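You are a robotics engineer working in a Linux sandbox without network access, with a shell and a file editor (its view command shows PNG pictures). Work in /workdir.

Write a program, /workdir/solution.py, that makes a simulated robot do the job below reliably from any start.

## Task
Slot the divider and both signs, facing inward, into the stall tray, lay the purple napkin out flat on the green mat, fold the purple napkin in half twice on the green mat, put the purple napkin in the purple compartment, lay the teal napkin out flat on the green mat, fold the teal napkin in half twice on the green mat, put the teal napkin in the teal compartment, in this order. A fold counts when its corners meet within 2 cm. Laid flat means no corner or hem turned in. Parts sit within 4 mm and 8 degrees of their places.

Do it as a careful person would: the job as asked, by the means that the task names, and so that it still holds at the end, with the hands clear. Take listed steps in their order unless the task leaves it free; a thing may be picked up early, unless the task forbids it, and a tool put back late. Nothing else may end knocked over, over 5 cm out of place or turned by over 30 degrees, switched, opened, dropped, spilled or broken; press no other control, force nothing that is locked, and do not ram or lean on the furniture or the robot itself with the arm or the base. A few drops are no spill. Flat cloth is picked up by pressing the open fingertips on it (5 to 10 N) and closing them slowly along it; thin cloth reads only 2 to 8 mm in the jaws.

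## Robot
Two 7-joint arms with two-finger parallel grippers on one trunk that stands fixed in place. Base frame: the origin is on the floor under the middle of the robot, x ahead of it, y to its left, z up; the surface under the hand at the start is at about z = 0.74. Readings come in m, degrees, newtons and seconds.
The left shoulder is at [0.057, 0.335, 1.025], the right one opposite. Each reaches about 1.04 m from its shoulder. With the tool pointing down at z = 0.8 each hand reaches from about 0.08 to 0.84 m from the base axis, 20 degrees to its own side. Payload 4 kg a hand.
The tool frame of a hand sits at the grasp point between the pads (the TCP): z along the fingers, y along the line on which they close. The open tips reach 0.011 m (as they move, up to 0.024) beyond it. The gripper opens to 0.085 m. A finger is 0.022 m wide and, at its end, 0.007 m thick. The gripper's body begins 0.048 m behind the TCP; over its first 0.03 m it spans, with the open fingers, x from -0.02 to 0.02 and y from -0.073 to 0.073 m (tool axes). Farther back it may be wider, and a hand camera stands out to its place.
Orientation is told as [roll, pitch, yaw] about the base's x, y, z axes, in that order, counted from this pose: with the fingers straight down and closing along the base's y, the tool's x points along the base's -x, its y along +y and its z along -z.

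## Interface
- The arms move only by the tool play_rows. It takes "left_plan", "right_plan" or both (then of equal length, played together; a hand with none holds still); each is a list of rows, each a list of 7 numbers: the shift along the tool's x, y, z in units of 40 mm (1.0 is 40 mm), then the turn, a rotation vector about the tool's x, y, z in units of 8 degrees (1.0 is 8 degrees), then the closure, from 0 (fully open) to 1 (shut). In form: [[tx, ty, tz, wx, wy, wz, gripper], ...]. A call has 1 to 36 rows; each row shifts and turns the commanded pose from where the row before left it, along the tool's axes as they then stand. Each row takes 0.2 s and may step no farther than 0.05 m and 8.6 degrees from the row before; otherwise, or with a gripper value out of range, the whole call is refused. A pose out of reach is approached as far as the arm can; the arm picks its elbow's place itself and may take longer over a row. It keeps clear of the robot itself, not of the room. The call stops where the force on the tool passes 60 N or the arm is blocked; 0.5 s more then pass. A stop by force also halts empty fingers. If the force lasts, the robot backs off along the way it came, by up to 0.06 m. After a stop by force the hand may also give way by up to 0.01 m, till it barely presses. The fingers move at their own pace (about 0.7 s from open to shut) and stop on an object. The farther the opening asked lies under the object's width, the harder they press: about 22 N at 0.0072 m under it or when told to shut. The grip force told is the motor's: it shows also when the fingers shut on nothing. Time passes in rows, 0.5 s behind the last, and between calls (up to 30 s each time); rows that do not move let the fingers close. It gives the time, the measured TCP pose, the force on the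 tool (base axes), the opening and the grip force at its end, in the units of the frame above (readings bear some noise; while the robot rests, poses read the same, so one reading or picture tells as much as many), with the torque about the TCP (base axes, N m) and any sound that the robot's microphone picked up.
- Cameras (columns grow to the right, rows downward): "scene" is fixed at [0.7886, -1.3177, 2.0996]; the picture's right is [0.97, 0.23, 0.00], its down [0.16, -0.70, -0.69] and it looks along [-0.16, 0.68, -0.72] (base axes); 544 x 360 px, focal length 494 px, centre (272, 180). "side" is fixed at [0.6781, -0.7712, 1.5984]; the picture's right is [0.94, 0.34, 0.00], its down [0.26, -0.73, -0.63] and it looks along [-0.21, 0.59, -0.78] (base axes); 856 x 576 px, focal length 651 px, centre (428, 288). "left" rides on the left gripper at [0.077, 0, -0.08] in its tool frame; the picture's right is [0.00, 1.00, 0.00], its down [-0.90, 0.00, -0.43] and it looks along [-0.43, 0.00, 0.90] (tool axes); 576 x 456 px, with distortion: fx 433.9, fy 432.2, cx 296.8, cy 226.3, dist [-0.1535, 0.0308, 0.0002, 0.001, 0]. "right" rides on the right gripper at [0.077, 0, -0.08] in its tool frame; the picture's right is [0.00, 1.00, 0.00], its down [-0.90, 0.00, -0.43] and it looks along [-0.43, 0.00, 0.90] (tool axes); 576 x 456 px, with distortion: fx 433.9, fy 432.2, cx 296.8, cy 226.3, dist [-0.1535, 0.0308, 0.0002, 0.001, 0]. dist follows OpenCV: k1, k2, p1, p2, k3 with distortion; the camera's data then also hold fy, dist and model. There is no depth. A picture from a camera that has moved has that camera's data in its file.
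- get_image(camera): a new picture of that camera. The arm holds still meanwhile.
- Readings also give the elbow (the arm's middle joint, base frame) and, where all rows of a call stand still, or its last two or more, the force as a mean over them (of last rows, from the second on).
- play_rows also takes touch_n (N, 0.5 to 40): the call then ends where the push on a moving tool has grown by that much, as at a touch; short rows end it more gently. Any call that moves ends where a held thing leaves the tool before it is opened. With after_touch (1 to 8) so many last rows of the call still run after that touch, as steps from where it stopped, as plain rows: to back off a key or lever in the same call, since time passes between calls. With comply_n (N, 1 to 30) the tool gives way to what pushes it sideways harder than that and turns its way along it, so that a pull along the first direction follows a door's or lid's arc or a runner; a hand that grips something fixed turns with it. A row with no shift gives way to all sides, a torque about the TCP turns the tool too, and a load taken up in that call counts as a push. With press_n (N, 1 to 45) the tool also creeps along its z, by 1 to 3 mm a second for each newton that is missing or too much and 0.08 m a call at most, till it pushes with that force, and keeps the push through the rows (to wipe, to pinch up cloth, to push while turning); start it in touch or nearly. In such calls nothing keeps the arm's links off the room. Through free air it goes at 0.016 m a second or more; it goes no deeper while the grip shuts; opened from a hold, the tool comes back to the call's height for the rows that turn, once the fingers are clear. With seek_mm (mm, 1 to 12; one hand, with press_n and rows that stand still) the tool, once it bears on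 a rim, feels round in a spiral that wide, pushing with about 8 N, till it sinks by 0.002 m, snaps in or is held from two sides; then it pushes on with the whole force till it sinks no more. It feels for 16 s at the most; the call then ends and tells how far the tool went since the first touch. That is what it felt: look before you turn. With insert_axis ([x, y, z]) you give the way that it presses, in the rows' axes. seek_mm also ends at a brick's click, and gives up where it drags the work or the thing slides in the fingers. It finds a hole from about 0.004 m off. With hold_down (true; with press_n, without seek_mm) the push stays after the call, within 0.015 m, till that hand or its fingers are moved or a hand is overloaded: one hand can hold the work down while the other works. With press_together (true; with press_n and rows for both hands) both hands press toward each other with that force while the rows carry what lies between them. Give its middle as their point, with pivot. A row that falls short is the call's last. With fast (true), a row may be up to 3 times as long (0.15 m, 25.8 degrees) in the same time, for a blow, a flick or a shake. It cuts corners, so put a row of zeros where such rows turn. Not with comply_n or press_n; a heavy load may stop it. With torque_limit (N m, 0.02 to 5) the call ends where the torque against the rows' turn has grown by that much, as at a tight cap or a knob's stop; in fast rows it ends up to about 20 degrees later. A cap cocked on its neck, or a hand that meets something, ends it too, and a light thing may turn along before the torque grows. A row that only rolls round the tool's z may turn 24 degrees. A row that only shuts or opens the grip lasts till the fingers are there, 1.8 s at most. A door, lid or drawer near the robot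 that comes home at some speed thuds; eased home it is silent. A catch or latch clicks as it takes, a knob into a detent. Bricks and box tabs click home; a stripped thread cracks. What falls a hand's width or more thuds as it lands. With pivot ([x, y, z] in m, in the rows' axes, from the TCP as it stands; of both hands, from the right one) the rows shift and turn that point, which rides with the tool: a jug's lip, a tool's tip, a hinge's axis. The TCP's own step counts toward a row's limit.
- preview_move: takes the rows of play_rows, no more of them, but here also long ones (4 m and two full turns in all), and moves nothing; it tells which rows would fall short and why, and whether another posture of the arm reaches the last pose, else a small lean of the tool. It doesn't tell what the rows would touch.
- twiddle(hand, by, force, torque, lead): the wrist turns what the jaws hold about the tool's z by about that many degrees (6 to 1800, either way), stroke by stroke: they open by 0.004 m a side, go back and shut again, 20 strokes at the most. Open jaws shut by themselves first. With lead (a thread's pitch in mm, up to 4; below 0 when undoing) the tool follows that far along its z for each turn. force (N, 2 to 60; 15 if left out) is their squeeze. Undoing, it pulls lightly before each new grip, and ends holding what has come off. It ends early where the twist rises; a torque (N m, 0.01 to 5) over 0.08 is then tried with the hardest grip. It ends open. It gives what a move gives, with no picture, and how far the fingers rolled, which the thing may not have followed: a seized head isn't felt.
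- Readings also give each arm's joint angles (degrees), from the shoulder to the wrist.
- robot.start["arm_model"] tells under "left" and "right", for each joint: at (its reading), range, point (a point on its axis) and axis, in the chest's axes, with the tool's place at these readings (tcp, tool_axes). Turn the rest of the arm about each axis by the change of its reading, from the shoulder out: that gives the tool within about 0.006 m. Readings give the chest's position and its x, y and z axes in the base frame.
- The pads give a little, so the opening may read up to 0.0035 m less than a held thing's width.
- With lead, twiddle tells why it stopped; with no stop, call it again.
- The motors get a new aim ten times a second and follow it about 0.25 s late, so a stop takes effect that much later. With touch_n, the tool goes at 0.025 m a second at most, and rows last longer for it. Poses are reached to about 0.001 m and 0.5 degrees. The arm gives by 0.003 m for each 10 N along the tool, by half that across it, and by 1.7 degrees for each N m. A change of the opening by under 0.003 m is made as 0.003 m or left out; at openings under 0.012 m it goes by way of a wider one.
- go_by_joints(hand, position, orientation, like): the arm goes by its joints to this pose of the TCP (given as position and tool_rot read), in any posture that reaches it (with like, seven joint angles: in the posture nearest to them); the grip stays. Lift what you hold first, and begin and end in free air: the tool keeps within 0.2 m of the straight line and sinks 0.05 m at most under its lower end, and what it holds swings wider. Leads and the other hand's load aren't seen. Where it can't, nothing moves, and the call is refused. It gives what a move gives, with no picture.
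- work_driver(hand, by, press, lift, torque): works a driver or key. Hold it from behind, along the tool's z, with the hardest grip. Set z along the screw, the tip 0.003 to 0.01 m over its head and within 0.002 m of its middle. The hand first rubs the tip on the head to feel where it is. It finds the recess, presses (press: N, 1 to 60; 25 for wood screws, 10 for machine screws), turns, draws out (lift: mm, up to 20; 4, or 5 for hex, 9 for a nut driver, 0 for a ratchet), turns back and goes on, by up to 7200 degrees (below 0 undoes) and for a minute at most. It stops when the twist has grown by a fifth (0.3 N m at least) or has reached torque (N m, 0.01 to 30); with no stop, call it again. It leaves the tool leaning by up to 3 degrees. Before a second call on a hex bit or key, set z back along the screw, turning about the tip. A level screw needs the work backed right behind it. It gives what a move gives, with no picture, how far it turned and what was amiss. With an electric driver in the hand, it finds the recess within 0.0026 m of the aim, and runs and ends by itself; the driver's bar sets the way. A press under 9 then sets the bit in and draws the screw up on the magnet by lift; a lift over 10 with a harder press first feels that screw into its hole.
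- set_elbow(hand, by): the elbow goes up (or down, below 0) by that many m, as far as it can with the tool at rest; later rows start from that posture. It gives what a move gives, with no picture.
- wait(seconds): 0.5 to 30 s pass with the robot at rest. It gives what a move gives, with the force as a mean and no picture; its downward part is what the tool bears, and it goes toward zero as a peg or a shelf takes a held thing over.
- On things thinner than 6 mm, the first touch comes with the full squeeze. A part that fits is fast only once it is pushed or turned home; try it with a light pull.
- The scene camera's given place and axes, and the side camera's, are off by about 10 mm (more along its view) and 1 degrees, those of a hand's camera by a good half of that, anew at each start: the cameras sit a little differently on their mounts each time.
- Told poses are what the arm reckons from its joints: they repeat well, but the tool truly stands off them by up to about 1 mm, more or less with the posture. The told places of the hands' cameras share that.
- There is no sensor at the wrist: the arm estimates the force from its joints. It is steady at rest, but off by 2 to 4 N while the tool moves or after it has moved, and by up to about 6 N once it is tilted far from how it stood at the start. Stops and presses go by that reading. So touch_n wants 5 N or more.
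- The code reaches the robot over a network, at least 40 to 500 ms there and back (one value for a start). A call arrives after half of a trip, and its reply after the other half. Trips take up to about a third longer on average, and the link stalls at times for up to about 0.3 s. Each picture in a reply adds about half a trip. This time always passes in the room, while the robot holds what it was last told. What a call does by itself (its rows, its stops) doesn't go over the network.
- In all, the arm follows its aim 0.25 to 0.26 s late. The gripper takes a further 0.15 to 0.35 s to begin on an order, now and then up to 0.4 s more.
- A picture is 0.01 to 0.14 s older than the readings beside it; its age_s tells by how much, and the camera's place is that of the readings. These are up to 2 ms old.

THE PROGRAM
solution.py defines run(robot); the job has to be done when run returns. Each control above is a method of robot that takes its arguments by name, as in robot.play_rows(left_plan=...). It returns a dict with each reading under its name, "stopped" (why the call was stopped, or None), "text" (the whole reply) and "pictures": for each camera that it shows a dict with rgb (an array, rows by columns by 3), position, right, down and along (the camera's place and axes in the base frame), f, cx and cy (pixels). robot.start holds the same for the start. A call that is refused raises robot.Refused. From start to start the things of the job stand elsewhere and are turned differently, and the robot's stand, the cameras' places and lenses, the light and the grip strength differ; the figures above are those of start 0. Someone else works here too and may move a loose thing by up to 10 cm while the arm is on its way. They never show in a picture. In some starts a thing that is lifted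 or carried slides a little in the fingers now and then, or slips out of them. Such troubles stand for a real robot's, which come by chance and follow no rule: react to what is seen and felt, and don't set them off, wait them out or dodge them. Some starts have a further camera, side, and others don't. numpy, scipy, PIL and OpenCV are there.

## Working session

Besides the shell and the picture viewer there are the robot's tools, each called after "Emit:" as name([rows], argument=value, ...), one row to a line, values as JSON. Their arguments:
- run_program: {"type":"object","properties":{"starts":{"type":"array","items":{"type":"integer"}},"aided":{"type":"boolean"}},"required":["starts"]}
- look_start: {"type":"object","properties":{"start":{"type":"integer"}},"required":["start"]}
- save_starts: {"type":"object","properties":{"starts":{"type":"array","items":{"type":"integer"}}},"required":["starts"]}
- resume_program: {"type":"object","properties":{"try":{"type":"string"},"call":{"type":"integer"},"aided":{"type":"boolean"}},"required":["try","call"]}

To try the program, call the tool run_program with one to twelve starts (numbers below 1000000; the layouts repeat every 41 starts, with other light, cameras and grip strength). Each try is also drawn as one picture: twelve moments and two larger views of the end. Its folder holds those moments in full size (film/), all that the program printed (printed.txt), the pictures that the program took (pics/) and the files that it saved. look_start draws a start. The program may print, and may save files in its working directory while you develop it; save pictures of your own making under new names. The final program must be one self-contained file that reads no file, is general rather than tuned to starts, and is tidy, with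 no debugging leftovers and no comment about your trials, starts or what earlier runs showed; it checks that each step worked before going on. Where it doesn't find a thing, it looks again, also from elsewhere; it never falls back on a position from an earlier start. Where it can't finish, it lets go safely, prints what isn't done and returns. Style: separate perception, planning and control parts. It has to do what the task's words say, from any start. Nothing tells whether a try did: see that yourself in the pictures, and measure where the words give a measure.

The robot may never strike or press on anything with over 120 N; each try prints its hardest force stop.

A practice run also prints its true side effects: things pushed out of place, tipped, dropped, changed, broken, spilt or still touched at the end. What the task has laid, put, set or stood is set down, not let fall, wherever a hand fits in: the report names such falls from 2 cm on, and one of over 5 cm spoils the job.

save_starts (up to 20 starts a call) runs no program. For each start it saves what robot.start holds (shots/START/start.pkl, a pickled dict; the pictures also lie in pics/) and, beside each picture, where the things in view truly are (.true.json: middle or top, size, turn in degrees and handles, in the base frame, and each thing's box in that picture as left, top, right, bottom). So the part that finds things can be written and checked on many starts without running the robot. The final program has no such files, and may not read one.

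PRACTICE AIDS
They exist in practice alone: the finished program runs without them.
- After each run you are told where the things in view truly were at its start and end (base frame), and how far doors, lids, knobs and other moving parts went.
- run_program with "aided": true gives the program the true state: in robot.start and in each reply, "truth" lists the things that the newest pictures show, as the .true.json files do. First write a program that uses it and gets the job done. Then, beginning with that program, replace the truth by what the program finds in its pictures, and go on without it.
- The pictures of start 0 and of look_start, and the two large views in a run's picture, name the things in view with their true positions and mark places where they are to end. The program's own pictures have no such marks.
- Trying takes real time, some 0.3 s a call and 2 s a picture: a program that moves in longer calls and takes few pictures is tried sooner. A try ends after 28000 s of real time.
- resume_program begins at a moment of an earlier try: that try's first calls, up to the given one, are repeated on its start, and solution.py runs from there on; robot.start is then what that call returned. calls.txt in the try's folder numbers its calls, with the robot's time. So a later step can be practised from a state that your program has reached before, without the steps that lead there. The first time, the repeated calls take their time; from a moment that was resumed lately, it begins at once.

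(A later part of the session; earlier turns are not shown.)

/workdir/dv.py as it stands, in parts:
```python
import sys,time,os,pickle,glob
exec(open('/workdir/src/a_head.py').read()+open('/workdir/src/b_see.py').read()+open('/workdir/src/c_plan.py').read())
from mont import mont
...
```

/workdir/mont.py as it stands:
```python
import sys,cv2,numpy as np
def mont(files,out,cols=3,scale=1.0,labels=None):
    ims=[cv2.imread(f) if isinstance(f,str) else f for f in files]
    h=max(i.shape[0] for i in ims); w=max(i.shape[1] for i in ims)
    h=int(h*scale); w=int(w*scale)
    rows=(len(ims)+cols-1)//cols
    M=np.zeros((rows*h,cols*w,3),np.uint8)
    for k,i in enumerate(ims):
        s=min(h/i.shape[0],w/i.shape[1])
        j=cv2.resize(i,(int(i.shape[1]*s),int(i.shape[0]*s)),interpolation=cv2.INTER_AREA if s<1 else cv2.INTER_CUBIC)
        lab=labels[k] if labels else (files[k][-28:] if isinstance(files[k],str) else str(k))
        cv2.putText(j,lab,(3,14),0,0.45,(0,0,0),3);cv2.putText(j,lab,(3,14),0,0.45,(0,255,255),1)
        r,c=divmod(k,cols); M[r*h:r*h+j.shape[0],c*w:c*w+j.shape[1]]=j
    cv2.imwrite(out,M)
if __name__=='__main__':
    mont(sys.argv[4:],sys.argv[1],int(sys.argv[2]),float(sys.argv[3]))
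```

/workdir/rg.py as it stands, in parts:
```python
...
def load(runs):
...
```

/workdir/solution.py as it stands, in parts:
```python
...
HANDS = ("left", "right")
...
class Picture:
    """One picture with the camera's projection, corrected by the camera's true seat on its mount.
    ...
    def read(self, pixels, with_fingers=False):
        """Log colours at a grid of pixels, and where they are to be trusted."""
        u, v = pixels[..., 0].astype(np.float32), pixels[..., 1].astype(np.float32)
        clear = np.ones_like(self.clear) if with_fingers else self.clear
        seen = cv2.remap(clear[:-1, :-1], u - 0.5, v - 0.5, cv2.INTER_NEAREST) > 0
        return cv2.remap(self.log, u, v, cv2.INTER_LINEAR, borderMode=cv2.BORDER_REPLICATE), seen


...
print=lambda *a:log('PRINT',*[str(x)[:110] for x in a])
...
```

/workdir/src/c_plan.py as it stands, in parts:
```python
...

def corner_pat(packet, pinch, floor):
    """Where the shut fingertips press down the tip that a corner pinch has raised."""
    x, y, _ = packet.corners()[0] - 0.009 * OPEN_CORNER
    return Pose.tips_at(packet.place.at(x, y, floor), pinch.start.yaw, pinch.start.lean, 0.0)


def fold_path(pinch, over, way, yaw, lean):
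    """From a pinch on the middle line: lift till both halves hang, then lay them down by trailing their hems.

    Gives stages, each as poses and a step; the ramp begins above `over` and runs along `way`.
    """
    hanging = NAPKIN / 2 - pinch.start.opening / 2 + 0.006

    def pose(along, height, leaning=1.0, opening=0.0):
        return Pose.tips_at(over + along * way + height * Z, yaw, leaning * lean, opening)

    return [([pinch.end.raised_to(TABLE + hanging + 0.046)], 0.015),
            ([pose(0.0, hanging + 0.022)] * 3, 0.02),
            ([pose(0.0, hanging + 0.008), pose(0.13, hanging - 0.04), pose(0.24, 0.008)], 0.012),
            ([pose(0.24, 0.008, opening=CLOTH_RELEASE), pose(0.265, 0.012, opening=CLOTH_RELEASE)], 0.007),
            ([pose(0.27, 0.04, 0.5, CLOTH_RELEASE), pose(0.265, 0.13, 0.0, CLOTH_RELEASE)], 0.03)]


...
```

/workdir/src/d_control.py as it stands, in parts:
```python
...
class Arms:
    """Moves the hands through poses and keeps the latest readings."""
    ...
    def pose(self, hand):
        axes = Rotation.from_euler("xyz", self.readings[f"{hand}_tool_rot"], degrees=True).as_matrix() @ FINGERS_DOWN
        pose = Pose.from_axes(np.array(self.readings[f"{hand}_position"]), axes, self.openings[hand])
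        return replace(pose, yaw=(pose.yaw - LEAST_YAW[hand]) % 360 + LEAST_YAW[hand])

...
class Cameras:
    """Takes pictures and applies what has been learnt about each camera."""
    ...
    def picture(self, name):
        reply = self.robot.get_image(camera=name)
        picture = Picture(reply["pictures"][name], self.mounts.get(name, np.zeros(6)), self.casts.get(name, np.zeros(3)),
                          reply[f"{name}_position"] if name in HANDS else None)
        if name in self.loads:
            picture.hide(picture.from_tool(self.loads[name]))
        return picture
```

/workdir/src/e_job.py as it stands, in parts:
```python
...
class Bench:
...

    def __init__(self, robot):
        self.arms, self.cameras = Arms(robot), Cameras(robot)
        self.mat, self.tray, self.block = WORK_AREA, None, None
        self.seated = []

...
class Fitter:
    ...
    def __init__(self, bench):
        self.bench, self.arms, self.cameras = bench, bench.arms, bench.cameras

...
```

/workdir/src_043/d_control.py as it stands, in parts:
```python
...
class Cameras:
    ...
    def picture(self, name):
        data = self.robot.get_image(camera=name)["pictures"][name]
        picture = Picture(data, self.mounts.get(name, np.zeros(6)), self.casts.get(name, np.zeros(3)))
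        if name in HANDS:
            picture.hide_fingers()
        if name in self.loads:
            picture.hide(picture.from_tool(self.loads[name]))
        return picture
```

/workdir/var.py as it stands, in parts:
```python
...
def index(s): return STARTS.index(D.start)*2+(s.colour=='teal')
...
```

```bash
cd /workdir; sed -n 290,544p src/e_job.py; for f in vc.py vr.py v46.py v41.py; do echo "## $f"; cat $f; done
```

```text
                self._lay_flat(remedy, board, place)
            else:
                self._shove(remedy)
                if np.linalg.norm(remedy.end.tips - place.at()) > 0.04:
                    raise Trouble(f"the fallen {self.part.name} has first had to be shifted")
        self.board = None
        bench.locate_tray("right")
        return self._pass_over(place)

    def _next_remedy(self, board):
        """The best one that has not been tried since the part came to lie there."""
        if self.board is None or np.linalg.norm(board.middle - self.board.middle) > 0.02:
            self.board, self.tried = board, 0
        bench = self.bench
        bodies = known_bodies(bench.tray, bench.block, self._other_parts())
        remedies = plan_remedies(self.part, board, bodies, sorting_place(bench.mat))
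        if not remedies:
            raise Trouble(f"there is no room for the fingers at the fallen {self.part.name}")
        self.tried += 1
        return remedies[(self.tried - 1) % len(remedies)]

    def _catch(self, catch):
        self.arms.travel({catch.hand: catch.pose.backed(0.08)})
        self.arms.go(catch.hand, catch.pose.backed(0.045))
        if not self._close_on(catch.hand, catch.pose, catch.width):
            raise Trouble(f"the fingers have missed the fallen {self.part.name}")

    def _shove(self, shove):
        arms, hand = self.arms, shove.hand
        arms.travel({hand: shove.start.backed(0.035)})
        arms.go(hand, shove.start.backed(-0.01 * shove.pressed), step=0.004, touch_n=7)
        if shove.pressed:
            arms.stay([hand], 5, press_n=6)
            arms.drag(hand, shove.end, 6)
        else:
            arms.go(hand, shove.end, step=0.004, touch_n=8)
        arms.shift([hand], 0.05 * Z)

    def _close_on(self, hand, pose, width):
        """Go to the pose by feel and shut the fingers, along what they touch; tells whether they hold that width."""
        arms = self.arms
        arms.go(hand, pose, step=0.004, touch_n=6)
        closing = Pinch(pose, 5, 0.004, max(width - 0.012, 0.0)).closing(arms.pose(hand))
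        arms.go(hand, *closing, closing[-1].opened(0.0), press_n=5)
        if arms.holds(hand) and abs(arms.width(hand) - width) < 0.0008 + 0.14 * width:
            return True
        arms.let_go(hand, 0.014)
        return False

    def _lay_flat(self, catch, board, place):
        """Held by its faces, the part is set down aslant, so that it tips over."""
        hand, arms = catch.hand, self.arms
        lean = 35 * SIDE[hand] * Y if catch.width <= self.part.size[0] else UPRIGHT
        middle = (board.middle - catch.pose.point) @ catch.pose.axes
        arms.go(hand, arms.pose(hand).backed(0.03), step=0.007)
        arms.travel({hand: Pose.placing(middle, place.at(z=TABLE + 0.06), 180.0, lean, 0.0)}, height=0.9)
        self._check_held(hand)
        arms.set_down(hand)

    def _pick_up(self, place):
        """Take the flat part by its edges. Gives its middle in the left tool's frame, and how to present it."""
        bench, arms, part = self.bench, self.arms, self.part
        for _ in range(3):
            seen = part_on_mat(bench.look("left", place.at(), 180.0, 0.32), part, bench.mat)
            if seen is None:
                break
            place, face_up = seen
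            pose, width, yaw = edge_hold(part, place)
            arms.travel({"left": pose.backed(0.035)})
            if still_there(bench.cameras.picture("left"), flat_marks(part), place) and self._close_on("left", pose, width):
                held = arms.pose("left")
                x, y, _ = (place.at() - held.point) @ held.axes
                return np.array([x, y, tip_reach(width) - part.size[0] / 2]), yaw, face_up
        raise Trouble(f"the {part.name} cannot be picked up from the mat")

    def _pass_over(self, place):
        bench, arms = self.bench, self.arms
        grip = Grip(self.part, "right", 0.0)
        left, right = hand_over(grip, *self._pick_up(place), sorting_place(bench.mat))
        arms.shift(["left"], 0.02 * Z, step=0.007)
        arms.travel({"left": left}, height=HAND_OVER_HEIGHT)
        self._check_held("left")
        arms.travel({"right": right.backed(0.06)})
        self._check_held("left")
        arms.go("right", right, right, step=0.01)
        arms.shut("right")
        self._check_held("right")
        arms.let_go("left", 0.03)
        arms.go("left", Pose(bench.mat.at(0.0, 0.19, 1.0), 270.0, UPRIGHT, FULL_OPENING))
        arms.reset_posture("left", rest_pose("left", bench.mat))
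        return grip

    def _check_held(self, hand):
        if not self.arms.holds(hand):
            raise Trouble(f"the {self.part.name} has slipped out of the fingers")


class Folder:
    """Lays one napkin out, folds it twice and puts it away."""

    def __init__(self, bench, colour):
        self.bench, self.arms, self.cameras, self.colour = bench, bench.arms, bench.cameras, colour
        self.napkin = self.packet = None

    # ---- Laying out

    def lay_out(self):
        for _ in range(6):
            picture = self._look_at_napkin()
            drag = next_drag(self.napkin, fold_place(self.bench.mat))
            if drag is None:
                if not lies_flat(picture, self.colour, self.napkin):
                    raise Trouble(f"the {self.colour} napkin does not lie flat")
                return
            self.arms.travel({"left": drag.start.moved(0.04 * Z)})
            if self._undisturbed("left"):
                self.arms.press_on_table({"left": drag.start}, 8.5)
                self.arms.drag("left", drag.end, 8.5)
                self.arms.shift(["left"], 0.06 * Z)
                shift = drag.end.tips - drag.start.tips
                self.napkin = Place(self.napkin.x + shift[0], self.napkin.y + shift[1], self.bench.mat.yaw)
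        raise Trouble(f"the {self.colour} napkin does not come to lie on the mat")

    def _find(self, picture, around, span):
        return find_napkin(picture, self.colour, self.bench.tray, around, span)

    def _look_at_napkin(self):
        self.napkin, picture = self.bench.locate(f"{self.colour} napkin", "left", self.napkin, self._find,
                                                 partial(fit_napkin, colour=self.colour), 270.0, 0.42)
        return picture

    def _undisturbed(self, hand):
        return still_there(self.cameras.picture(hand), hem_marks(self.colour), self.napkin)

    # ---- Folding

    def fold_once(self):
        pinches, goal = self._pinch_middle_line(), fold_place(self.bench.mat)
        self._lay_down(first_fold_paths(pinches, self.napkin, goal))
        self._look_on_mat(goal)
        self._check_size((NAPKIN / 2, NAPKIN))

    def _pinch_middle_line(self):
        arms = self.arms
        for _ in range(3):
            spots = {hand: self.napkin.at(0.0, SIDE[hand] * PINCH_SPREAD) for hand in HANDS}
            yaws = {hand: self.napkin.yaw + 180 + 90 * SIDE[hand] for hand in HANDS}
            for hand in HANDS:
                arms.travel({hand: Pose(spots[hand] + [0, 0.03 * SIDE[hand], 0.19], yaws[hand], UPRIGHT, FULL_OPENING)})
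                spots[hand] = midline_point(self.cameras.picture(hand), self.colour, self.napkin, SIDE[hand] * PINCH_SPREAD)
            arms.move({hand: [Pose.tips_at(spots[hand] + 0.04 * Z, yaws[hand], opening=FIRST_PINCHES[0])] for hand in HANDS})
            if all(self._undisturbed(hand) for hand in HANDS):
                break
            self.lay_out()
        else:
            raise Trouble(f"the {self.colour} napkin does not stay in place")
        for opening in FIRST_PINCHES:
            pinches = {hand: Pinch(Pose.tips_at(spots[hand], yaws[hand], opening=opening), 12) for hand in HANDS}
            if arms.pinch_up(pinches):
                return pinches
        raise Trouble(f"the {self.colour} napkin cannot be pinched up")

    def fold_twice(self):
        mat = self.bench.mat
        pinch = self._pinch_packet(middle_pinches)
        self._lay_down({"right": second_fold_path(pinch, mat)})
        self._look_on_mat(mat.shifted(0.04, -0.01))
        self._gather_corners(lambda: self._look_on_mat(self.packet.place), TABLE, neat=0.016)

    def _pinch_packet(self, plan):
        """Make the pinches that `plan` gives for the folded napkin, of which the last has to hold it."""
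        for _ in range(3):
            *tucks, hold = plan(self.packet)
            self.arms.travel({"right": (*tucks, hold)[0].start.moved(0.04 * Z)})
            if packet_unmoved(self.cameras.picture("right"), self.colour, self.bench.tray, self.packet):
                for tuck in tucks:
                    self.arms.pinch({"right": tuck})
                    self.arms.go("right", self.arms.pose("right").moved(0.04 * Z), hold.start.moved(0.04 * Z), step=0.015)
                if self.arms.pinch_up({"right": hold}):
                    return hold
            self._look_on_mat(self.packet.place)
        raise Trouble(f"the folded {self.colour} napkin cannot be pinched up")

    def _lay_down(self, paths):
        """Play the hands' stages together, checking the hold for as long as the cloth hangs."""
        for number, stages in enumerate(zip(*paths.values())):
            self.arms.move({hand: poses for hand, (poses, _) in zip(paths, stages)}, step=stages[0][1])
            if number < 2 and not all(map(self.arms.holds, paths)):
                raise Trouble(f"the {self.colour} napkin has slipped out of the fingers")

    def _gather_corners(self, look, floor, neat, room=np.inf):
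        """Nudge the loose corners together for as long as they are seen to fan out."""
        for allowed in (neat, 0.014, 0.018):
            pinch = corner_pinch(self.packet, floor, room)
            if pinch is None or self.packet.corner_spread() < allowed:
                break
            self.arms.travel({"right": pinch.start.moved(0.05 * Z)})
            self.arms.pinch({"right": pinch})
            self.arms.leave_cloth(["right"])
            look()
        self._check_size((NAPKIN / 2, NAPKIN / 2))
        if self.packet.corner_spread() > 0.025:
            raise Trouble(f"the {self.colour} napkin's corners do not meet")

    def _look_on_mat(self, around):
        for _ in range(3):
            picture = self.bench.look("right", around.at(), 180.0, 0.31)
            self.packet = packet_on_mat(picture, self.colour, self.bench.tray, around)
            if self.packet.whole:
                return
            around = Place(*self.packet.middle[:2], around.yaw)
        raise Trouble(f"the folded {self.colour} napkin cannot be made out")

    def _check_size(self, size):
        excess = self.packet.extent - size
        if excess.max() > 0.03 or excess.min() < -0.05:
            raise Trouble(f"the {self.colour} napkin does not lie folded in half")

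    # ---- Putting away

    def put_away(self):
        self.bench.locate_tray("right")
        self._look_on_mat(self.packet.place)
        pinch = self._pinch_packet(lambda packet: [crease_pinch(packet)])
        self._lay_down({"right": stow_path(pinch, self.bench.tray, self.colour)})
        self._look_in_tray()
        self._gather_corners(self._look_in_tray, TRAY_FLOOR, neat=0.011, room=0.089)

    def _look_in_tray(self):
        picture = self.bench.look("right", self.bench.tray.at(COMPARTMENT_X[self.colour]), 180.0, 0.27)
        self.packet = packet_in_tray(picture, self.colour, self.bench.tray)


def run(robot):
    bench = Bench(robot)
    fitter = Fitter(bench)
    steps = [("find the things on the table", bench.set_up)]
    steps += [(f"slot the {part.name} into the tray", partial(fitter.fit, part)) for part in PARTS]
    for colour in COMPARTMENT_X:
        folder = Folder(bench, colour)
        steps += [(f"lay the {colour} napkin out on the mat", folder.lay_out),
                  (f"fold the {colour} napkin in half", folder.fold_once),
                  (f"fold the {colour} napkin in half again", folder.fold_twice),
                  (f"put the {colour} napkin in its compartment", folder.put_away)]
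    try:
        while steps:
            steps[0][1]()
            steps.pop(0)
    except (Trouble, robot.Refused) as trouble:
        print(f"Stopped: {trouble}. Not done: {'; '.join(name for name, _ in steps)}.")
    try:
        bench.free_hands()
        bench.rest(*HANDS)
    except (Trouble, robot.Refused) as trouble:
        print(f"The hands are not clear: {trouble}.")
## vc.py
HELP=True
STARTS=[1,2,3,4,5,6,7,8,13,15,18,37]
def cloth_only():
    def fit(s,part):
        if s.bench.tray is None: s.bench.locate_tray('right')
    Fitter.fit=fit
def lenient():
    for fn in('_check_size','_gather_corners'):
        def make(g):
            def w(s,*a,**k):
                try: g(s,*a,**k)
                except Trouble as e: log('  TROUBLE',e)
            return w
        setattr(Folder,fn,make(getattr(Folder,fn)))
def index(s): return STARTS.index(D.start)*2+(s.colour=='teal')
def before(fn,g,cls=Folder):
    o=getattr(cls,fn)
    def w(s,*a,**k): g(s,*a,**k); return o(s,*a,**k)
    setattr(cls,fn,w)
def snap(s,what,cam='right'):
    s.cameras.picture(cam); log('  snap',what,D.pic[:3],corners(s.colour))
def parts_only():
    for fn in('lay_out','fold_once','fold_twice','put_away'): setattr(Folder,fn,lambda s:None)
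def drop_on_way(s,grip,share):
    """carry toward the seat, opening the fingers at this share of the way"""
    a=s.arms; h=grip.hand; tray=s.bench.tray; x,y,_=grip.part.seat
    top=grip.pose(tray,(0,0,CARRY_HEIGHT)).point[2]; end=grip.pose(tray,(x,y,TRAY_RIM+0.025))
    st=a._in_steps({h:[a.pose(h).raised_to(top),end.raised_to(top),end]},0.04); ps=[p[0] for p in st]
    k=int(round(share*(len(ps)-1))); ps=[p.opened(0.012 if i>=k-2 else 0.0) for i,p in enumerate(ps)]
    a.go(h,*ps); a.stay([h],2,opening=0.0); log('  DROP',grip.part.name,'%.2f'%share)
## vr.py
import glob
def resumed(robot):
    hooks(); D.start=int(os.getcwd().split('start')[-1].split('_')[0]); r=Proxy(robot); b=Bench(r)
    f=sorted(glob.glob('/workdir/runs/%s_start%d/*ri_look_on_mat.pkl'%(SRC[D.start][0],D.start)))[0]; _,t,_,mo,ca,_=pickle.load(open(f,'rb'))
    b.cameras.mounts['right'],b.cameras.casts['right']=mo,ca
    f=sorted(glob.glob('/workdir/runs/%s_start%d/*ri_locate_tray.pkl'%(SRC[D.start][0],D.start)))[0]; r.note({'truth':pickle.load(open(f,'rb'))[1]}); r.note({'truth':t})
    b.tray=true_place('stall tray'); b.mat=true_place('green mat')
    return b,Folder(b,SRC[D.start][1])
SRC={56:('045','purple'),62:('045','purple'),4:('043','purple'),15:('043','teal')}
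def pic(s,what): s.cameras.picture('right'); log('  snap',what,D.pic[:3],corners(s.colour),s.arms.width('right'))
## v46.py
def run(robot):
    try:
        b,s=resumed(robot); a=b.arms; a.openings['right']=0.0; pic(s,'pinched')
        p=a.pose('right'); way=turn_about_z(p.yaw-180)@Y
        start=Pose.tips_at(p.tips*[1,1,0]+TABLE*Z+0.001*way,p.yaw,opening=0.026)
        a.shift(['right'],0.006*Z); a.go('right',*[start.moved(0.006*Z)]*3); pic(s,'opened')
        pinch=Pinch(start,10,0.006,pin=way)
        a.go('right',start.moved(0.003*Z)); a.stay(['right'],5,press_n=10); a.move({'right':pinch.closing(a.pose('right'))},press_n=10); pic(s,'again')
        st=stow_path(pinch,b.tray,s.colour); st=st[:1]+[([q.moved(0.008*Y) for q in ps],k) for ps,k in st[1:]]
        for i,(ps,k) in enumerate(st):
            a.go('right',*ps,step=k)
            if i==0: pic(s,'hang')
        s._look_in_tray()
    except Exception: log(traceback.format_exc()[-900:])
## v41.py
HELP=False
ATTEMPTS=10
def variant(robot):
    f=Fitter.fit
    def fit(s,p):
        D.tag=p.name; f(s,p)
    Fitter.fit=fit
    lenient()
```

```bash
cd /workdir; python - <<'E'
import re
p='src/d_control.py'; s=open(p).read()
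s=s.replace('''    def __init__(self, robot):
        self.robot = robot
        self.fixed =''','''    def __init__(self, robot, arms):
        self.robot, self.arms = robot, arms
        self.fixed =''')
s=s.replace('''        reply = self.robot.get_image(camera=name)
        picture = Picture(reply["pictures"][name], self.mounts.get(name, np.zeros(6)), self.casts.get(name, np.zeros(3)),
                          reply[f"{name}_position"] if name in HANDS else None)
''','''        data = self.robot.get_image(camera=name)["pictures"][name]
        tcp = self.arms.pose(name).point if name in HANDS else None
        picture = Picture(data, self.mounts.get(name, np.zeros(6)), self.casts.get(name, np.zeros(3)), tcp)
''')
open(p,'w').write(s)
p='src/e_job.py'; s=open(p).read()
s=s.replace('''        self.arms, self.cameras = Arms(robot), Cameras(robot)
''','''        self.arms = Arms(robot)
        self.cameras = Cameras(robot, self.arms)
''')
open(p,'w').write(s)
p='src/c_plan.py'; s=open(p).read()
i=s.index('def corner_pat'); j=s.index('def fold_path')
s=s[:i]+s[j:]
open(p,'w').write(s)
E
cat vc.py vr.py v46.py > var.py; ./build.sh dev
python - <<'E'
import pickle,glob,numpy as np
from scipy.spatial.transform import Rotation
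import solution as S
np.set_printoptions(suppress=True,precision=2)
for st in range(55,67):
  for h,k in(('right','ri'),('left','le')):
    fs=sorted(glob.glob(f'runs/045_start{st}/*_{k}_*.pkl'))
    o=[]
    for f in fs:
        d,t,r,*_=pickle.load(open(f,'rb'))
        A=Rotation.from_euler('xyz',r[h+'_tool_rot'],degrees=True).as_matrix()@S.FINGERS_DOWN
        T=np.array([d['right'],d['down'],d['along']]).T
        o.append(np.r_[A.T@(np.array(d['position'])-r[h+'_position'])*1000,Rotation.from_matrix((A@S.CAMERA_AXES).T@T).as_rotvec(degrees=True)])
    if o: o=np.array(o); print(st,h,len(o),np.median(o,0),np.abs(o-np.median(o,0)).max(0))
E
```

```text
55 right 11 [ 77.32  -0.41 -80.19   0.06  -0.06   0.12] [0.58 1.8  0.41 0.13 0.12 0.1 ]
55 left 11 [ 76.91  -0.08 -80.27   0.07  -0.04   0.06] [0.34 0.65 0.37 0.18 0.04 0.11]
56 right 29 [ 76.56   1.01 -80.17   0.03  -0.06   0.  ] [1.79 1.44 0.38 0.17 0.13 0.1 ]
56 left 18 [ 76.96  -0.21 -80.47   0.06   0.02   0.  ] [0.54 0.41 0.47 0.14 0.07 0.1 ]
57 right 28 [ 77.37   0.84 -80.13  -0.03  -0.02  -0.08] [1.49 1.42 0.42 0.12 0.15 0.08]
57 left 17 [ 76.84  -0.1  -80.47   0.05   0.01  -0.09] [0.47 1.16 0.53 0.13 0.17 0.47]
58 right 29 [ 76.36  -0.64 -80.13  -0.05  -0.06   0.01] [1.52 1.47 0.57 0.16 0.15 0.08]
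58 left 17 [ 76.9    0.05 -80.4    0.06  -0.07  -0.01] [0.56 0.43 0.3  0.13 0.12 0.07]
59 right 28 [ 77.56   0.51 -80.07   0.01  -0.06  -0.02] [1.42 1.44 0.64 0.17 0.13 0.06]
59 left 18 [ 76.87   0.01 -80.28   0.1    0.    -0.01] [0.68 0.42 0.94 0.17 0.13 0.11]
60 right 31 [ 76.88  -0.79 -80.1    0.02  -0.02   0.07] [1.54 1.46 1.3  0.1  0.11 0.36]
60 left 17 [ 72.78   0.07 -70.27   0.01  -0.05   0.07] [0.34 0.66 0.57 0.09 0.08 0.1 ]
61 right 28 [ 77.65   0.42 -80.18   0.    -0.04  -0.03] [1.19 1.68 0.68 0.09 0.08 0.07]
61 left 17 [ 76.76   0.11 -80.27   0.04   0.02  -0.02] [0.97 0.63 0.55 0.06 0.08 0.07]
62 right 30 [ 75.96  -0.66 -80.13   0.01  -0.06   0.02] [1.82 1.87 0.4  0.15 0.07 0.13]
62 left 18 [ 77.04  -0.08 -80.57   0.07   0.     0.03] [0.54 0.47 0.27 0.13 0.07 0.1 ]
63 right 28 [ 77.47  -0.2  -80.07   0.     0.02   0.07] [0.93 1.26 0.4  0.12 0.12 0.1 ]
63 left 18 [ 76.84   0.13 -80.43  -0.03  -0.02   0.01] [0.5  0.45 0.44 0.33 0.09 0.07]
64 right 28 [ 76.14  -0.58 -80.17   0.    -0.01   0.02] [1.78 1.88 0.64 0.1  0.08 0.09]
64 left 18 [ 77.09   0.05 -80.54  -0.03  -0.01   0.01] [0.49 0.54 0.37 0.12 0.12 0.13]
65 right 29 [ 76.26  -0.17 -80.13  -0.01  -0.01   0.02] [1.3  1.03 0.4  0.1  0.1  0.09]
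65 left 20 [ 76.94  -0.06 -80.33   0.02  -0.02  -0.01] [0.77 0.61 0.53 0.1  0.08 0.07]
66 right 29 [ 77.46  -0.53 -80.13   0.02  -0.02  -0.02] [1.4  1.51 0.6  0.15 0.11 0.12]
66 left 17 [ 77.02   0.12 -80.5    0.02   0.02  -0.04] [0.74 0.95 0.5  0.11 0.09 0.1 ]
```

Emit:
resume_program(try="045_start56", call=86, aided=true)

```text
start 56: the program ran to its end; ended at 203 s after 15 calls; force stops 0; side effects: none; picture: runs/049_start56/film.png
truly, at the start (base frame, m): plywood divider middle [0.663, -0.05, 0.767], turned -104.0 degrees; stall sign middle [0.631, 0.007, 0.776], turned -104.0 degrees; stall sign middle [0.609, -0.087, 0.776], turned -104.0 degrees; purple napkin middle [0.37, 0.34, 0.74], its own corners [[0.23, 0.48, 0.74], [0.23, 0.2, 0.74], [0.51, 0.2, 0.74], [0.51, 0.48, 0.74]], 100% lying open; green mat top [0.4, 0.015, 0.74], turned -90.0 degrees; purple compartment top [0.331, -0.32, 0.745], turned -90.0 degrees; teal napkin middle [0.67, 0.34, 0.74], its own corners [[0.53, 0.48, 0.74], [0.53, 0.2, 0.74], [0.81, 0.2, 0.74], [0.81, 0.48, 0.74]], 100% lying open; teal compartment top [0.522, -0.32, 0.745], turned -90.0 degrees; sign block middle [0.641, -0.045, 0.75], turned -104.0 degrees; stall tray middle [0.435, -0.32, 0.757], turned -90.0 degrees
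truly, at the end (base frame, m): plywood divider middle [0.663, -0.05, 0.767], turned -104.0 degrees; stall sign middle [0.631, 0.007, 0.776], turned -104.0 degrees; stall sign middle [0.609, -0.087, 0.776], turned -104.0 degrees; purple napkin middle [0.342, -0.33, 0.752], its own corners [[0.274, -0.275, 0.747], [0.289, -0.273, 0.745], [0.28, -0.271, 0.746], [0.282, -0.268, 0.746]], 20% lying open; green mat top [0.4, 0.015, 0.74], turned -90.0 degrees; purple compartment top [0.331, -0.32, 0.745], turned -90.0 degrees; teal napkin middle [0.67, 0.34, 0.74], its own corners [[0.53, 0.48, 0.74], [0.53, 0.2, 0.74], [0.81, 0.2, 0.74], [0.81, 0.48, 0.74]], 100% lying open; teal compartment top [0.522, -0.32, 0.745], turned -90.0 degrees; stall tray middle [0.435, -0.32, 0.757], turned -90.0 degrees; sign block middle [0.641, -0.045, 0.75], turned -104.0 degrees
```

Emit:
resume_program(try="045_start62", call=86, aided=true)

```text
start 62: the program ran to its end; ended at 206 s after 15 calls; force stops 0; side effects: none; picture: runs/050_start62/film.png
truly, at the start (base frame, m): plywood divider middle [0.712, -0.062, 0.767], turned -90.0 degrees; stall sign middle [0.668, -0.014, 0.776], turned -90.0 degrees; stall sign middle [0.668, -0.11, 0.776], turned -90.0 degrees; purple napkin middle [0.42, 0.34, 0.74], its own corners [[0.28, 0.48, 0.74], [0.28, 0.2, 0.74], [0.56, 0.2, 0.74], [0.56, 0.48, 0.74]], 100% lying open; green mat top [0.45, 0.015, 0.74], turned -90.0 degrees; purple compartment top [0.38, -0.32, 0.745], turned -90.0 degrees; teal napkin middle [0.72, 0.34, 0.74], its own corners [[0.58, 0.48, 0.74], [0.58, 0.2, 0.74], [0.86, 0.2, 0.74], [0.86, 0.48, 0.74]], 100% lying open; teal compartment top [0.571, -0.32, 0.745], turned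 -90.0 degrees; stall tray middle [0.485, -0.32, 0.757], turned -90.0 degrees
truly, at the end (base frame, m): plywood divider middle [0.712, -0.062, 0.767], turned -90.0 degrees; stall sign middle [0.668, -0.014, 0.776], turned -90.0 degrees; stall sign middle [0.668, -0.11, 0.776], turned -90.0 degrees; purple napkin middle [0.393, -0.326, 0.752], its own corners [[0.336, -0.263, 0.746], [0.326, -0.275, 0.745], [0.336, -0.257, 0.745], [0.344, -0.261, 0.746]], 21% lying open; green mat top [0.45, 0.015, 0.74], turned -90.0 degrees; purple compartment top [0.381, -0.32, 0.745], turned -90.0 degrees; teal napkin middle [0.72, 0.34, 0.74], its own corners [[0.58, 0.48, 0.74], [0.58, 0.2, 0.74], [0.86, 0.2, 0.74], [0.86, 0.48, 0.74]], 100% lying open; teal compartment top [0.572, -0.32, 0.745], turned -90.0 degrees; stall tray middle [0.485, -0.32, 0.757], turned -90.0 degrees; sign block middle [0.69, -0.062, 0.75], turned -90.0 degrees
```

```bash
cd /workdir; cat runs/049_start56/log.txt runs/050_start62/log.txt; ls runs/049_start56; cat sw.py; grep -n "" runs/045_start56/log.txt | sed -n 1,40p
```

```text
[178]   snap pinched 001 (-7,-3,2) (8,0,0) (0,1,1) (0,3,1) top 34 open 0.20 GAP 16 0.0015
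[181]   snap opened 004 (-6,-2,2) (7,-1,0) (0,1,1) (0,3,1) top 28 open 0.21 GAP 14 0.0256
[187]   snap again 008 (-6,-1,1) (8,-2,0) (0,0,1) (0,2,1) top 33 open 0.18 GAP 15 0.002
[190]   snap hang 010 (-10,7,68) (6,-9,59) (2,1,55) (2,1,55) top 172 open 0.09 GAP 25 0.0024
[202]   LOOK tray 015 (-7,-3,7) (7,-1,5) (-1,0,6) (0,3,6) top 35 open 0.20 GAP 15 seen 12
[184]   snap pinched 001 (-2,-1,1) (-1,-3,0) (0,2,0) (3,2,1) top 34 open 0.20 GAP 7 0.0016
[186]   snap opened 004 (0,2,2) (-2,-5,0) (0,1,1) (3,3,1) top 33 open 0.21 GAP 10 0.0256
[192]   snap again 008 (1,6,3) (-3,-8,0) (-1,0,1) (2,1,1) top 37 open 0.20 GAP 16 0.002
[194]   snap hang 010 (-2,7,60) (-2,-15,57) (0,2,48) (5,4,53) top 176 open 0.10 GAP 23 0.002
[206]   LOOK tray 015 (0,1,6) (-9,-11,5) (0,7,5) (8,3,6) top 30 open 0.21 GAP 22 seen 22
001_ri_pic.pkl
001_ri_pic.png
004_ri_pic.pkl
004_ri_pic.png
008_ri_pic.pkl
008_ri_pic.png
010_ri_pic.pkl
010_ri_pic.png
015_ri_look_in_tray.pkl
015_ri_look_in_tray.png
calls.txt
film
film.png
log.txt
pics
printed.txt
solution.py
from rg import *
import re
rows=[]
for n in sys.argv[1:]:
  for r in sorted(glob.glob(f'runs/{n}_*')):
    W=[];cur={}
    for l in open(r+'/log.txt'):
        l=re.sub(r'^\[ *\d+\] +','',l); c=np.array([[int(v) for v in x.split(',')] for x in re.findall(r'\(([-\d,]+)\)',l)],float)
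        if l.startswith('pinch'): w=[float(x)*1000 for x in re.findall(r'[\d.]+',l)]; W+=w; cur['w']=w[0]
        elif l.startswith('LOOK mat') and len(c)==4: cur['mat']=c; cur['top']=int(re.search(r'top (\d+)',l).group(1)); cur['pic']=l.split()[2]
        elif l.startswith('LOOK tray') and len(c)==4 and 'tray' not in cur: cur['tray']=c; cur['tp']=l.split()[2]
        elif l.startswith('PUT_AWAY'):
            if 'tray' in cur: cur.update(n=r[5:8]+'s'+r[14:]+l[9],W=W,v=' '.join(re.findall(r's[dil]=\S+',l)),r=r); rows.append(cur)
            cur={}
if __name__=='__main__':
  for c in sorted(rows,key=lambda c:c['w']):
    d=comp(c['tray'])-comp(c['mat']); 
    if c['w']<1.85 or d[3]>6 or gap(c['tray'])>24: print(c['n'],c['v'],'w %.1f'%c['w'],'min %.1f'%min(c['W']),'top',c['top'],'mat',comp(c['mat']),'d',d,c['pic'],c['tp'])
  for lo,hi in((0,1.65),(1.65,1.85),(1.85,2.15),(2.15,9)):
    D=np.array([comp(c['tray'])-comp(c['mat']) for c in rows if lo<c['w']<hi]); print(lo,hi,len(D),D.mean(0),D.std(0))
1:[ 28] cal (array([ 3.3,  0.6, -4.6]), array([0.5, 0. , 0.5]), array([0.1, 0.6, 0. ]))
2:[ 50] cal (array([-3.1, -1.7,  8.1]), array([-0.1, -0.7, -0.3]), array([-0.6, -0.4,  0. ]))
3:[ 57]    fit_tray 029_ri [-0.3  0.   0. ] 
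4:[ 63]    fit_napkin 033_le [0.2 0.9 0.1] 
5:[ 81]    fit_napkin 041_le [0.  0.9 0.1] 
6:[ 81] LAY_OUT purple jg=12
7:[ 84]    mid 0.1
8:[ 88]    mid -0.4
9:[101]    pinch [0.0015, 0.002]
10:[124]   LOOK mat 060 (0,140,1) (0,-139,1) (0,-140,0) (0,140,0) top 8 open 0.52 GAP 1 seen 3
11:[124] FOLD_ONCE purple jg=12
12:[133]    nudge 30 z1.6
13:[143]    pinch [0.002]
14:[160]   LOOK mat 077 (-7,-3,2) (7,0,0) (-1,1,1) (1,3,1) top 26 open 0.25 GAP 14 seen 10
15:[160] FOLD_TWICE purple jg=12
16:[164]    fit_tray 079_ri [-0.5 -0.1  0. ] 
17:[168]   LOOK mat 081 (-7,-3,2) (7,0,0) (-1,1,1) (1,3,1) top 26 open 0.25 GAP 14 seen 12
18:[178]    pinch [0.0015]
19:[194]   LOOK tray 093 (-22,-27,6) (-7,-17,5) (12,19,5) (18,23,5) top 50 open 0.23 GAP 65 seen 55
20:[209]    nudge 56 z6.8
21:[215]   LOOK tray 101 (-12,-15,7) (-5,-15,5) (12,21,5) (4,10,6) top 42 open 0.20 GAP 44 seen 38
22:[226]   LOOK tray 108 (-13,-17,8) (-4,-15,5) (13,21,5) (5,10,6) top 42 open 0.21 GAP 47 seen 40
23:[226] PUT_AWAY purple jg=12
24:[232]    fit_napkin 112_le [0.  1.5 0. ] 
25:[251]    fit_napkin 120_le [ 0.   0.9 -0. ] 
26:[269]    fit_napkin 128_le [0.6 0.9 0.1] 
27:[269] LAY_OUT teal jg=12
28:[271]    mid 0.3
29:[275]    mid 0.1
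30:[288]    pinch [0.002, 0.0015]
31:[310]   LOOK mat 147 (-1,140,1) (1,-140,1) (1,-140,0) (-1,140,0) top 7 open 0.52 GAP 1 seen 3
32:[310] FOLD_ONCE teal jg=12
33:[320]    nudge 30 z1.6
34:[330]    pinch [0.002]
35:[348]   LOOK mat 164 (-5,-3,1) (4,-1,0) (5,7,1) (-4,-2,1) top 18 open 0.25 GAP 14 seen 16
36:[366]    stop 168 stopped in row 12 (right hand): the held thing left the tool; the comm
37:[368]    nudge 60 z0.2
38:[373]   LOOK mat 173 (0,-1,3) (2,-1,0) (-1,2,7) (0,-1,2) top 17 open 0.24 GAP 9 seen 5
39:[373] FOLD_TWICE teal jg=12
40:[377]    fit_tray 175_ri [-0.4 -0.1  0. ] 
```

```bash
cd /workdir; python mont.py m.png 5 0.55 runs/049_start56/0*.png runs/050_start62/0*.png; python sw.py 042 043 045 2>/dev/null | tail -40
```

```text
043s4p sl=12 sd=34 si=58 w 1.5 min 1.5 top 24 mat [-3.   0.   3.5  4.5  6.   3.  10. ] d [ 1.   0.  11.  18.5 13.   1.  25.3] 078 089
043s4t sl=12 sd=34 si=66 w 1.5 min 1.5 top 23 mat [-12.    0.   -4.    0.5   4.    5.   12.2] d [ 2.  -1.   3.   4.5  6.   2.   0.6] 158 169
045s56p  w 1.5 min 1.5 top 26 mat [-14.   -3.    0.    3.5   2.    2.   14.5] d [-1.  -7.  29.5 39.5  4.   2.  49.6] 081 093
042s18t sl=15 sd=46 w 1.6 min 1.6 top 23 mat [ 8.   4.   1.   4.  10.   4.  12.8] d [-13.  -14.    1.5   1.5  -2.   -5.    0.6] 164 175
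043s15t sl=25 sd=34 si=58 w 1.6 min 1.6 top 29 mat [-5.   1.   5.   7.5  1.   0.  10.7] d [-2.  -7.  14.  26.   6.   1.  34.6] 154 165
043s37t sl=25 sd=34 si=58 w 1.6 min 1.6 top 20 mat [-10.   -3.   -2.    2.5   0.   -2.   10.6] d [5.  2.  3.  6.5 7.  3.  1.6] 154 165
045s59t  w 1.6 min 1.6 top 20 mat [-10.   -6.    2.    6.   -6.   -6.   15.6] d [-2.   4.   7.5  9.   1.   4.   9.2] 169 181
045s62p  w 1.6 min 1.6 top 26 mat [-1.  -3.   3.   3.5  3.  -2.   6.4] d [ 1.   4.  15.  11.5 15.   3.  25. ] 081 093
043s7p sl=25 sd=34 si=66 w 1.7 min 1.7 top 26 mat [-7.  -5.   1.   6.5  3.   0.  10.9] d [ 6.   3.   0.  -2.   8.   3.   0.5] 077 088
045s61p  w 1.7 min 1.7 top 21 mat [-4.  -4.   6.5  6.5  1.   1.  12.8] d [-4.  -2.   1.5  1.5 -1.   1.   4.2] 079 091
045s61t  w 1.7 min 1.7 top 23 mat [-9.  -5.   1.   5.5  9.   0.  12.8] d [6.  9.  2.  0.5 4.  0.  0.2] 166 178
042s37t sl=32 sd=46 w 1.9 min 1.6 top 28 mat [-27.   -5.   -1.5   5.5 -18.   -6.   27.5] d [  1.  -13.   -4.5  -5.5   8.   -4.    4.2] 161 172
042s13t sl=32 sd=46 w 2.0 min 1.6 top 21 mat [13.   5.   2.5  5.  18.   1.  19.7] d [-39.    6.  -14.5  14.5  -8.   -3.   21. ] 163 174
042s15t sl=32 sd=36 w 2.0 min 1.6 top 24 mat [28.  17.   8.   8.  14.   3.  34.1] d [ -6. -10.   0.  -3.   2.  -4.  -6.] 161 172
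042s2p sl=15 sd=36 w 2.0 min 1.6 top 25 mat [-37.  -10.    0.5   9.   -4.   -2.   38.8] d [-1.  -8.  -2.   1.   3.   2.   3.3] 080 091
042s2t sl=32 sd=46 w 2.0 min 1.6 top 15 mat [-42.  -10.  -10.    1.5  -8.   -1.   43.2] d [ 8.  -5.   3.   1.5  8.  -2.  -6. ] 171 182
042s5p sl=32 sd=46 w 2.0 min 1.6 top 22 mat [-25.  -18.    1.5   4.5 -20.  -17.   32.6] d [ -7.  -14.    0.5   1.5   0.   -3.   12.7] 077 088
043s2p sl=25 sd=40 si=66 w 2.0 min 1.6 top 20 mat [-6.   0.  -3.   0.  -2.  -2.   7.1] d [ -4.  -10.    4.5   7.    1.   -4.    9.4] 080 091
045s62t  w 2.0 min 1.6 top 30 mat [-4.   2.   4.   5.5  4.   1.   9.5] d [-39.    1.  -15.    7.5   5.    2.   33.6] 184 196
045s60t  w 2.4 min 0.0 top 18 mat [-15.  -11.   -5.5   7.5  26.    4.   27.2] d [7.  0.  5.  3.5 9.  7.  9.8] 207 219
0 1.65 8 [-1.1 -2.4 10.6 14.6  6.2  1.4 18.3] [ 5.   6.   8.6 12.   5.3  2.6 17.1]
1.65 1.85 3 [2.7 3.3 1.2 0.  3.7 1.3 1.6] [4.7 4.5 0.8 1.5 3.7 1.2 1.8]
1.85 2.15 49 [-2.8 -2.8 -0.6  1.   3.6 -0.3  4.1] [8.9 5.4 3.9 3.1 4.3 3.2 6.6]
2.15 9 7 [2.  1.1 1.7 1.  3.1 0.9 1.7] [5.4 6.6 2.4 2.8 3.6 4.9 6.5]
```

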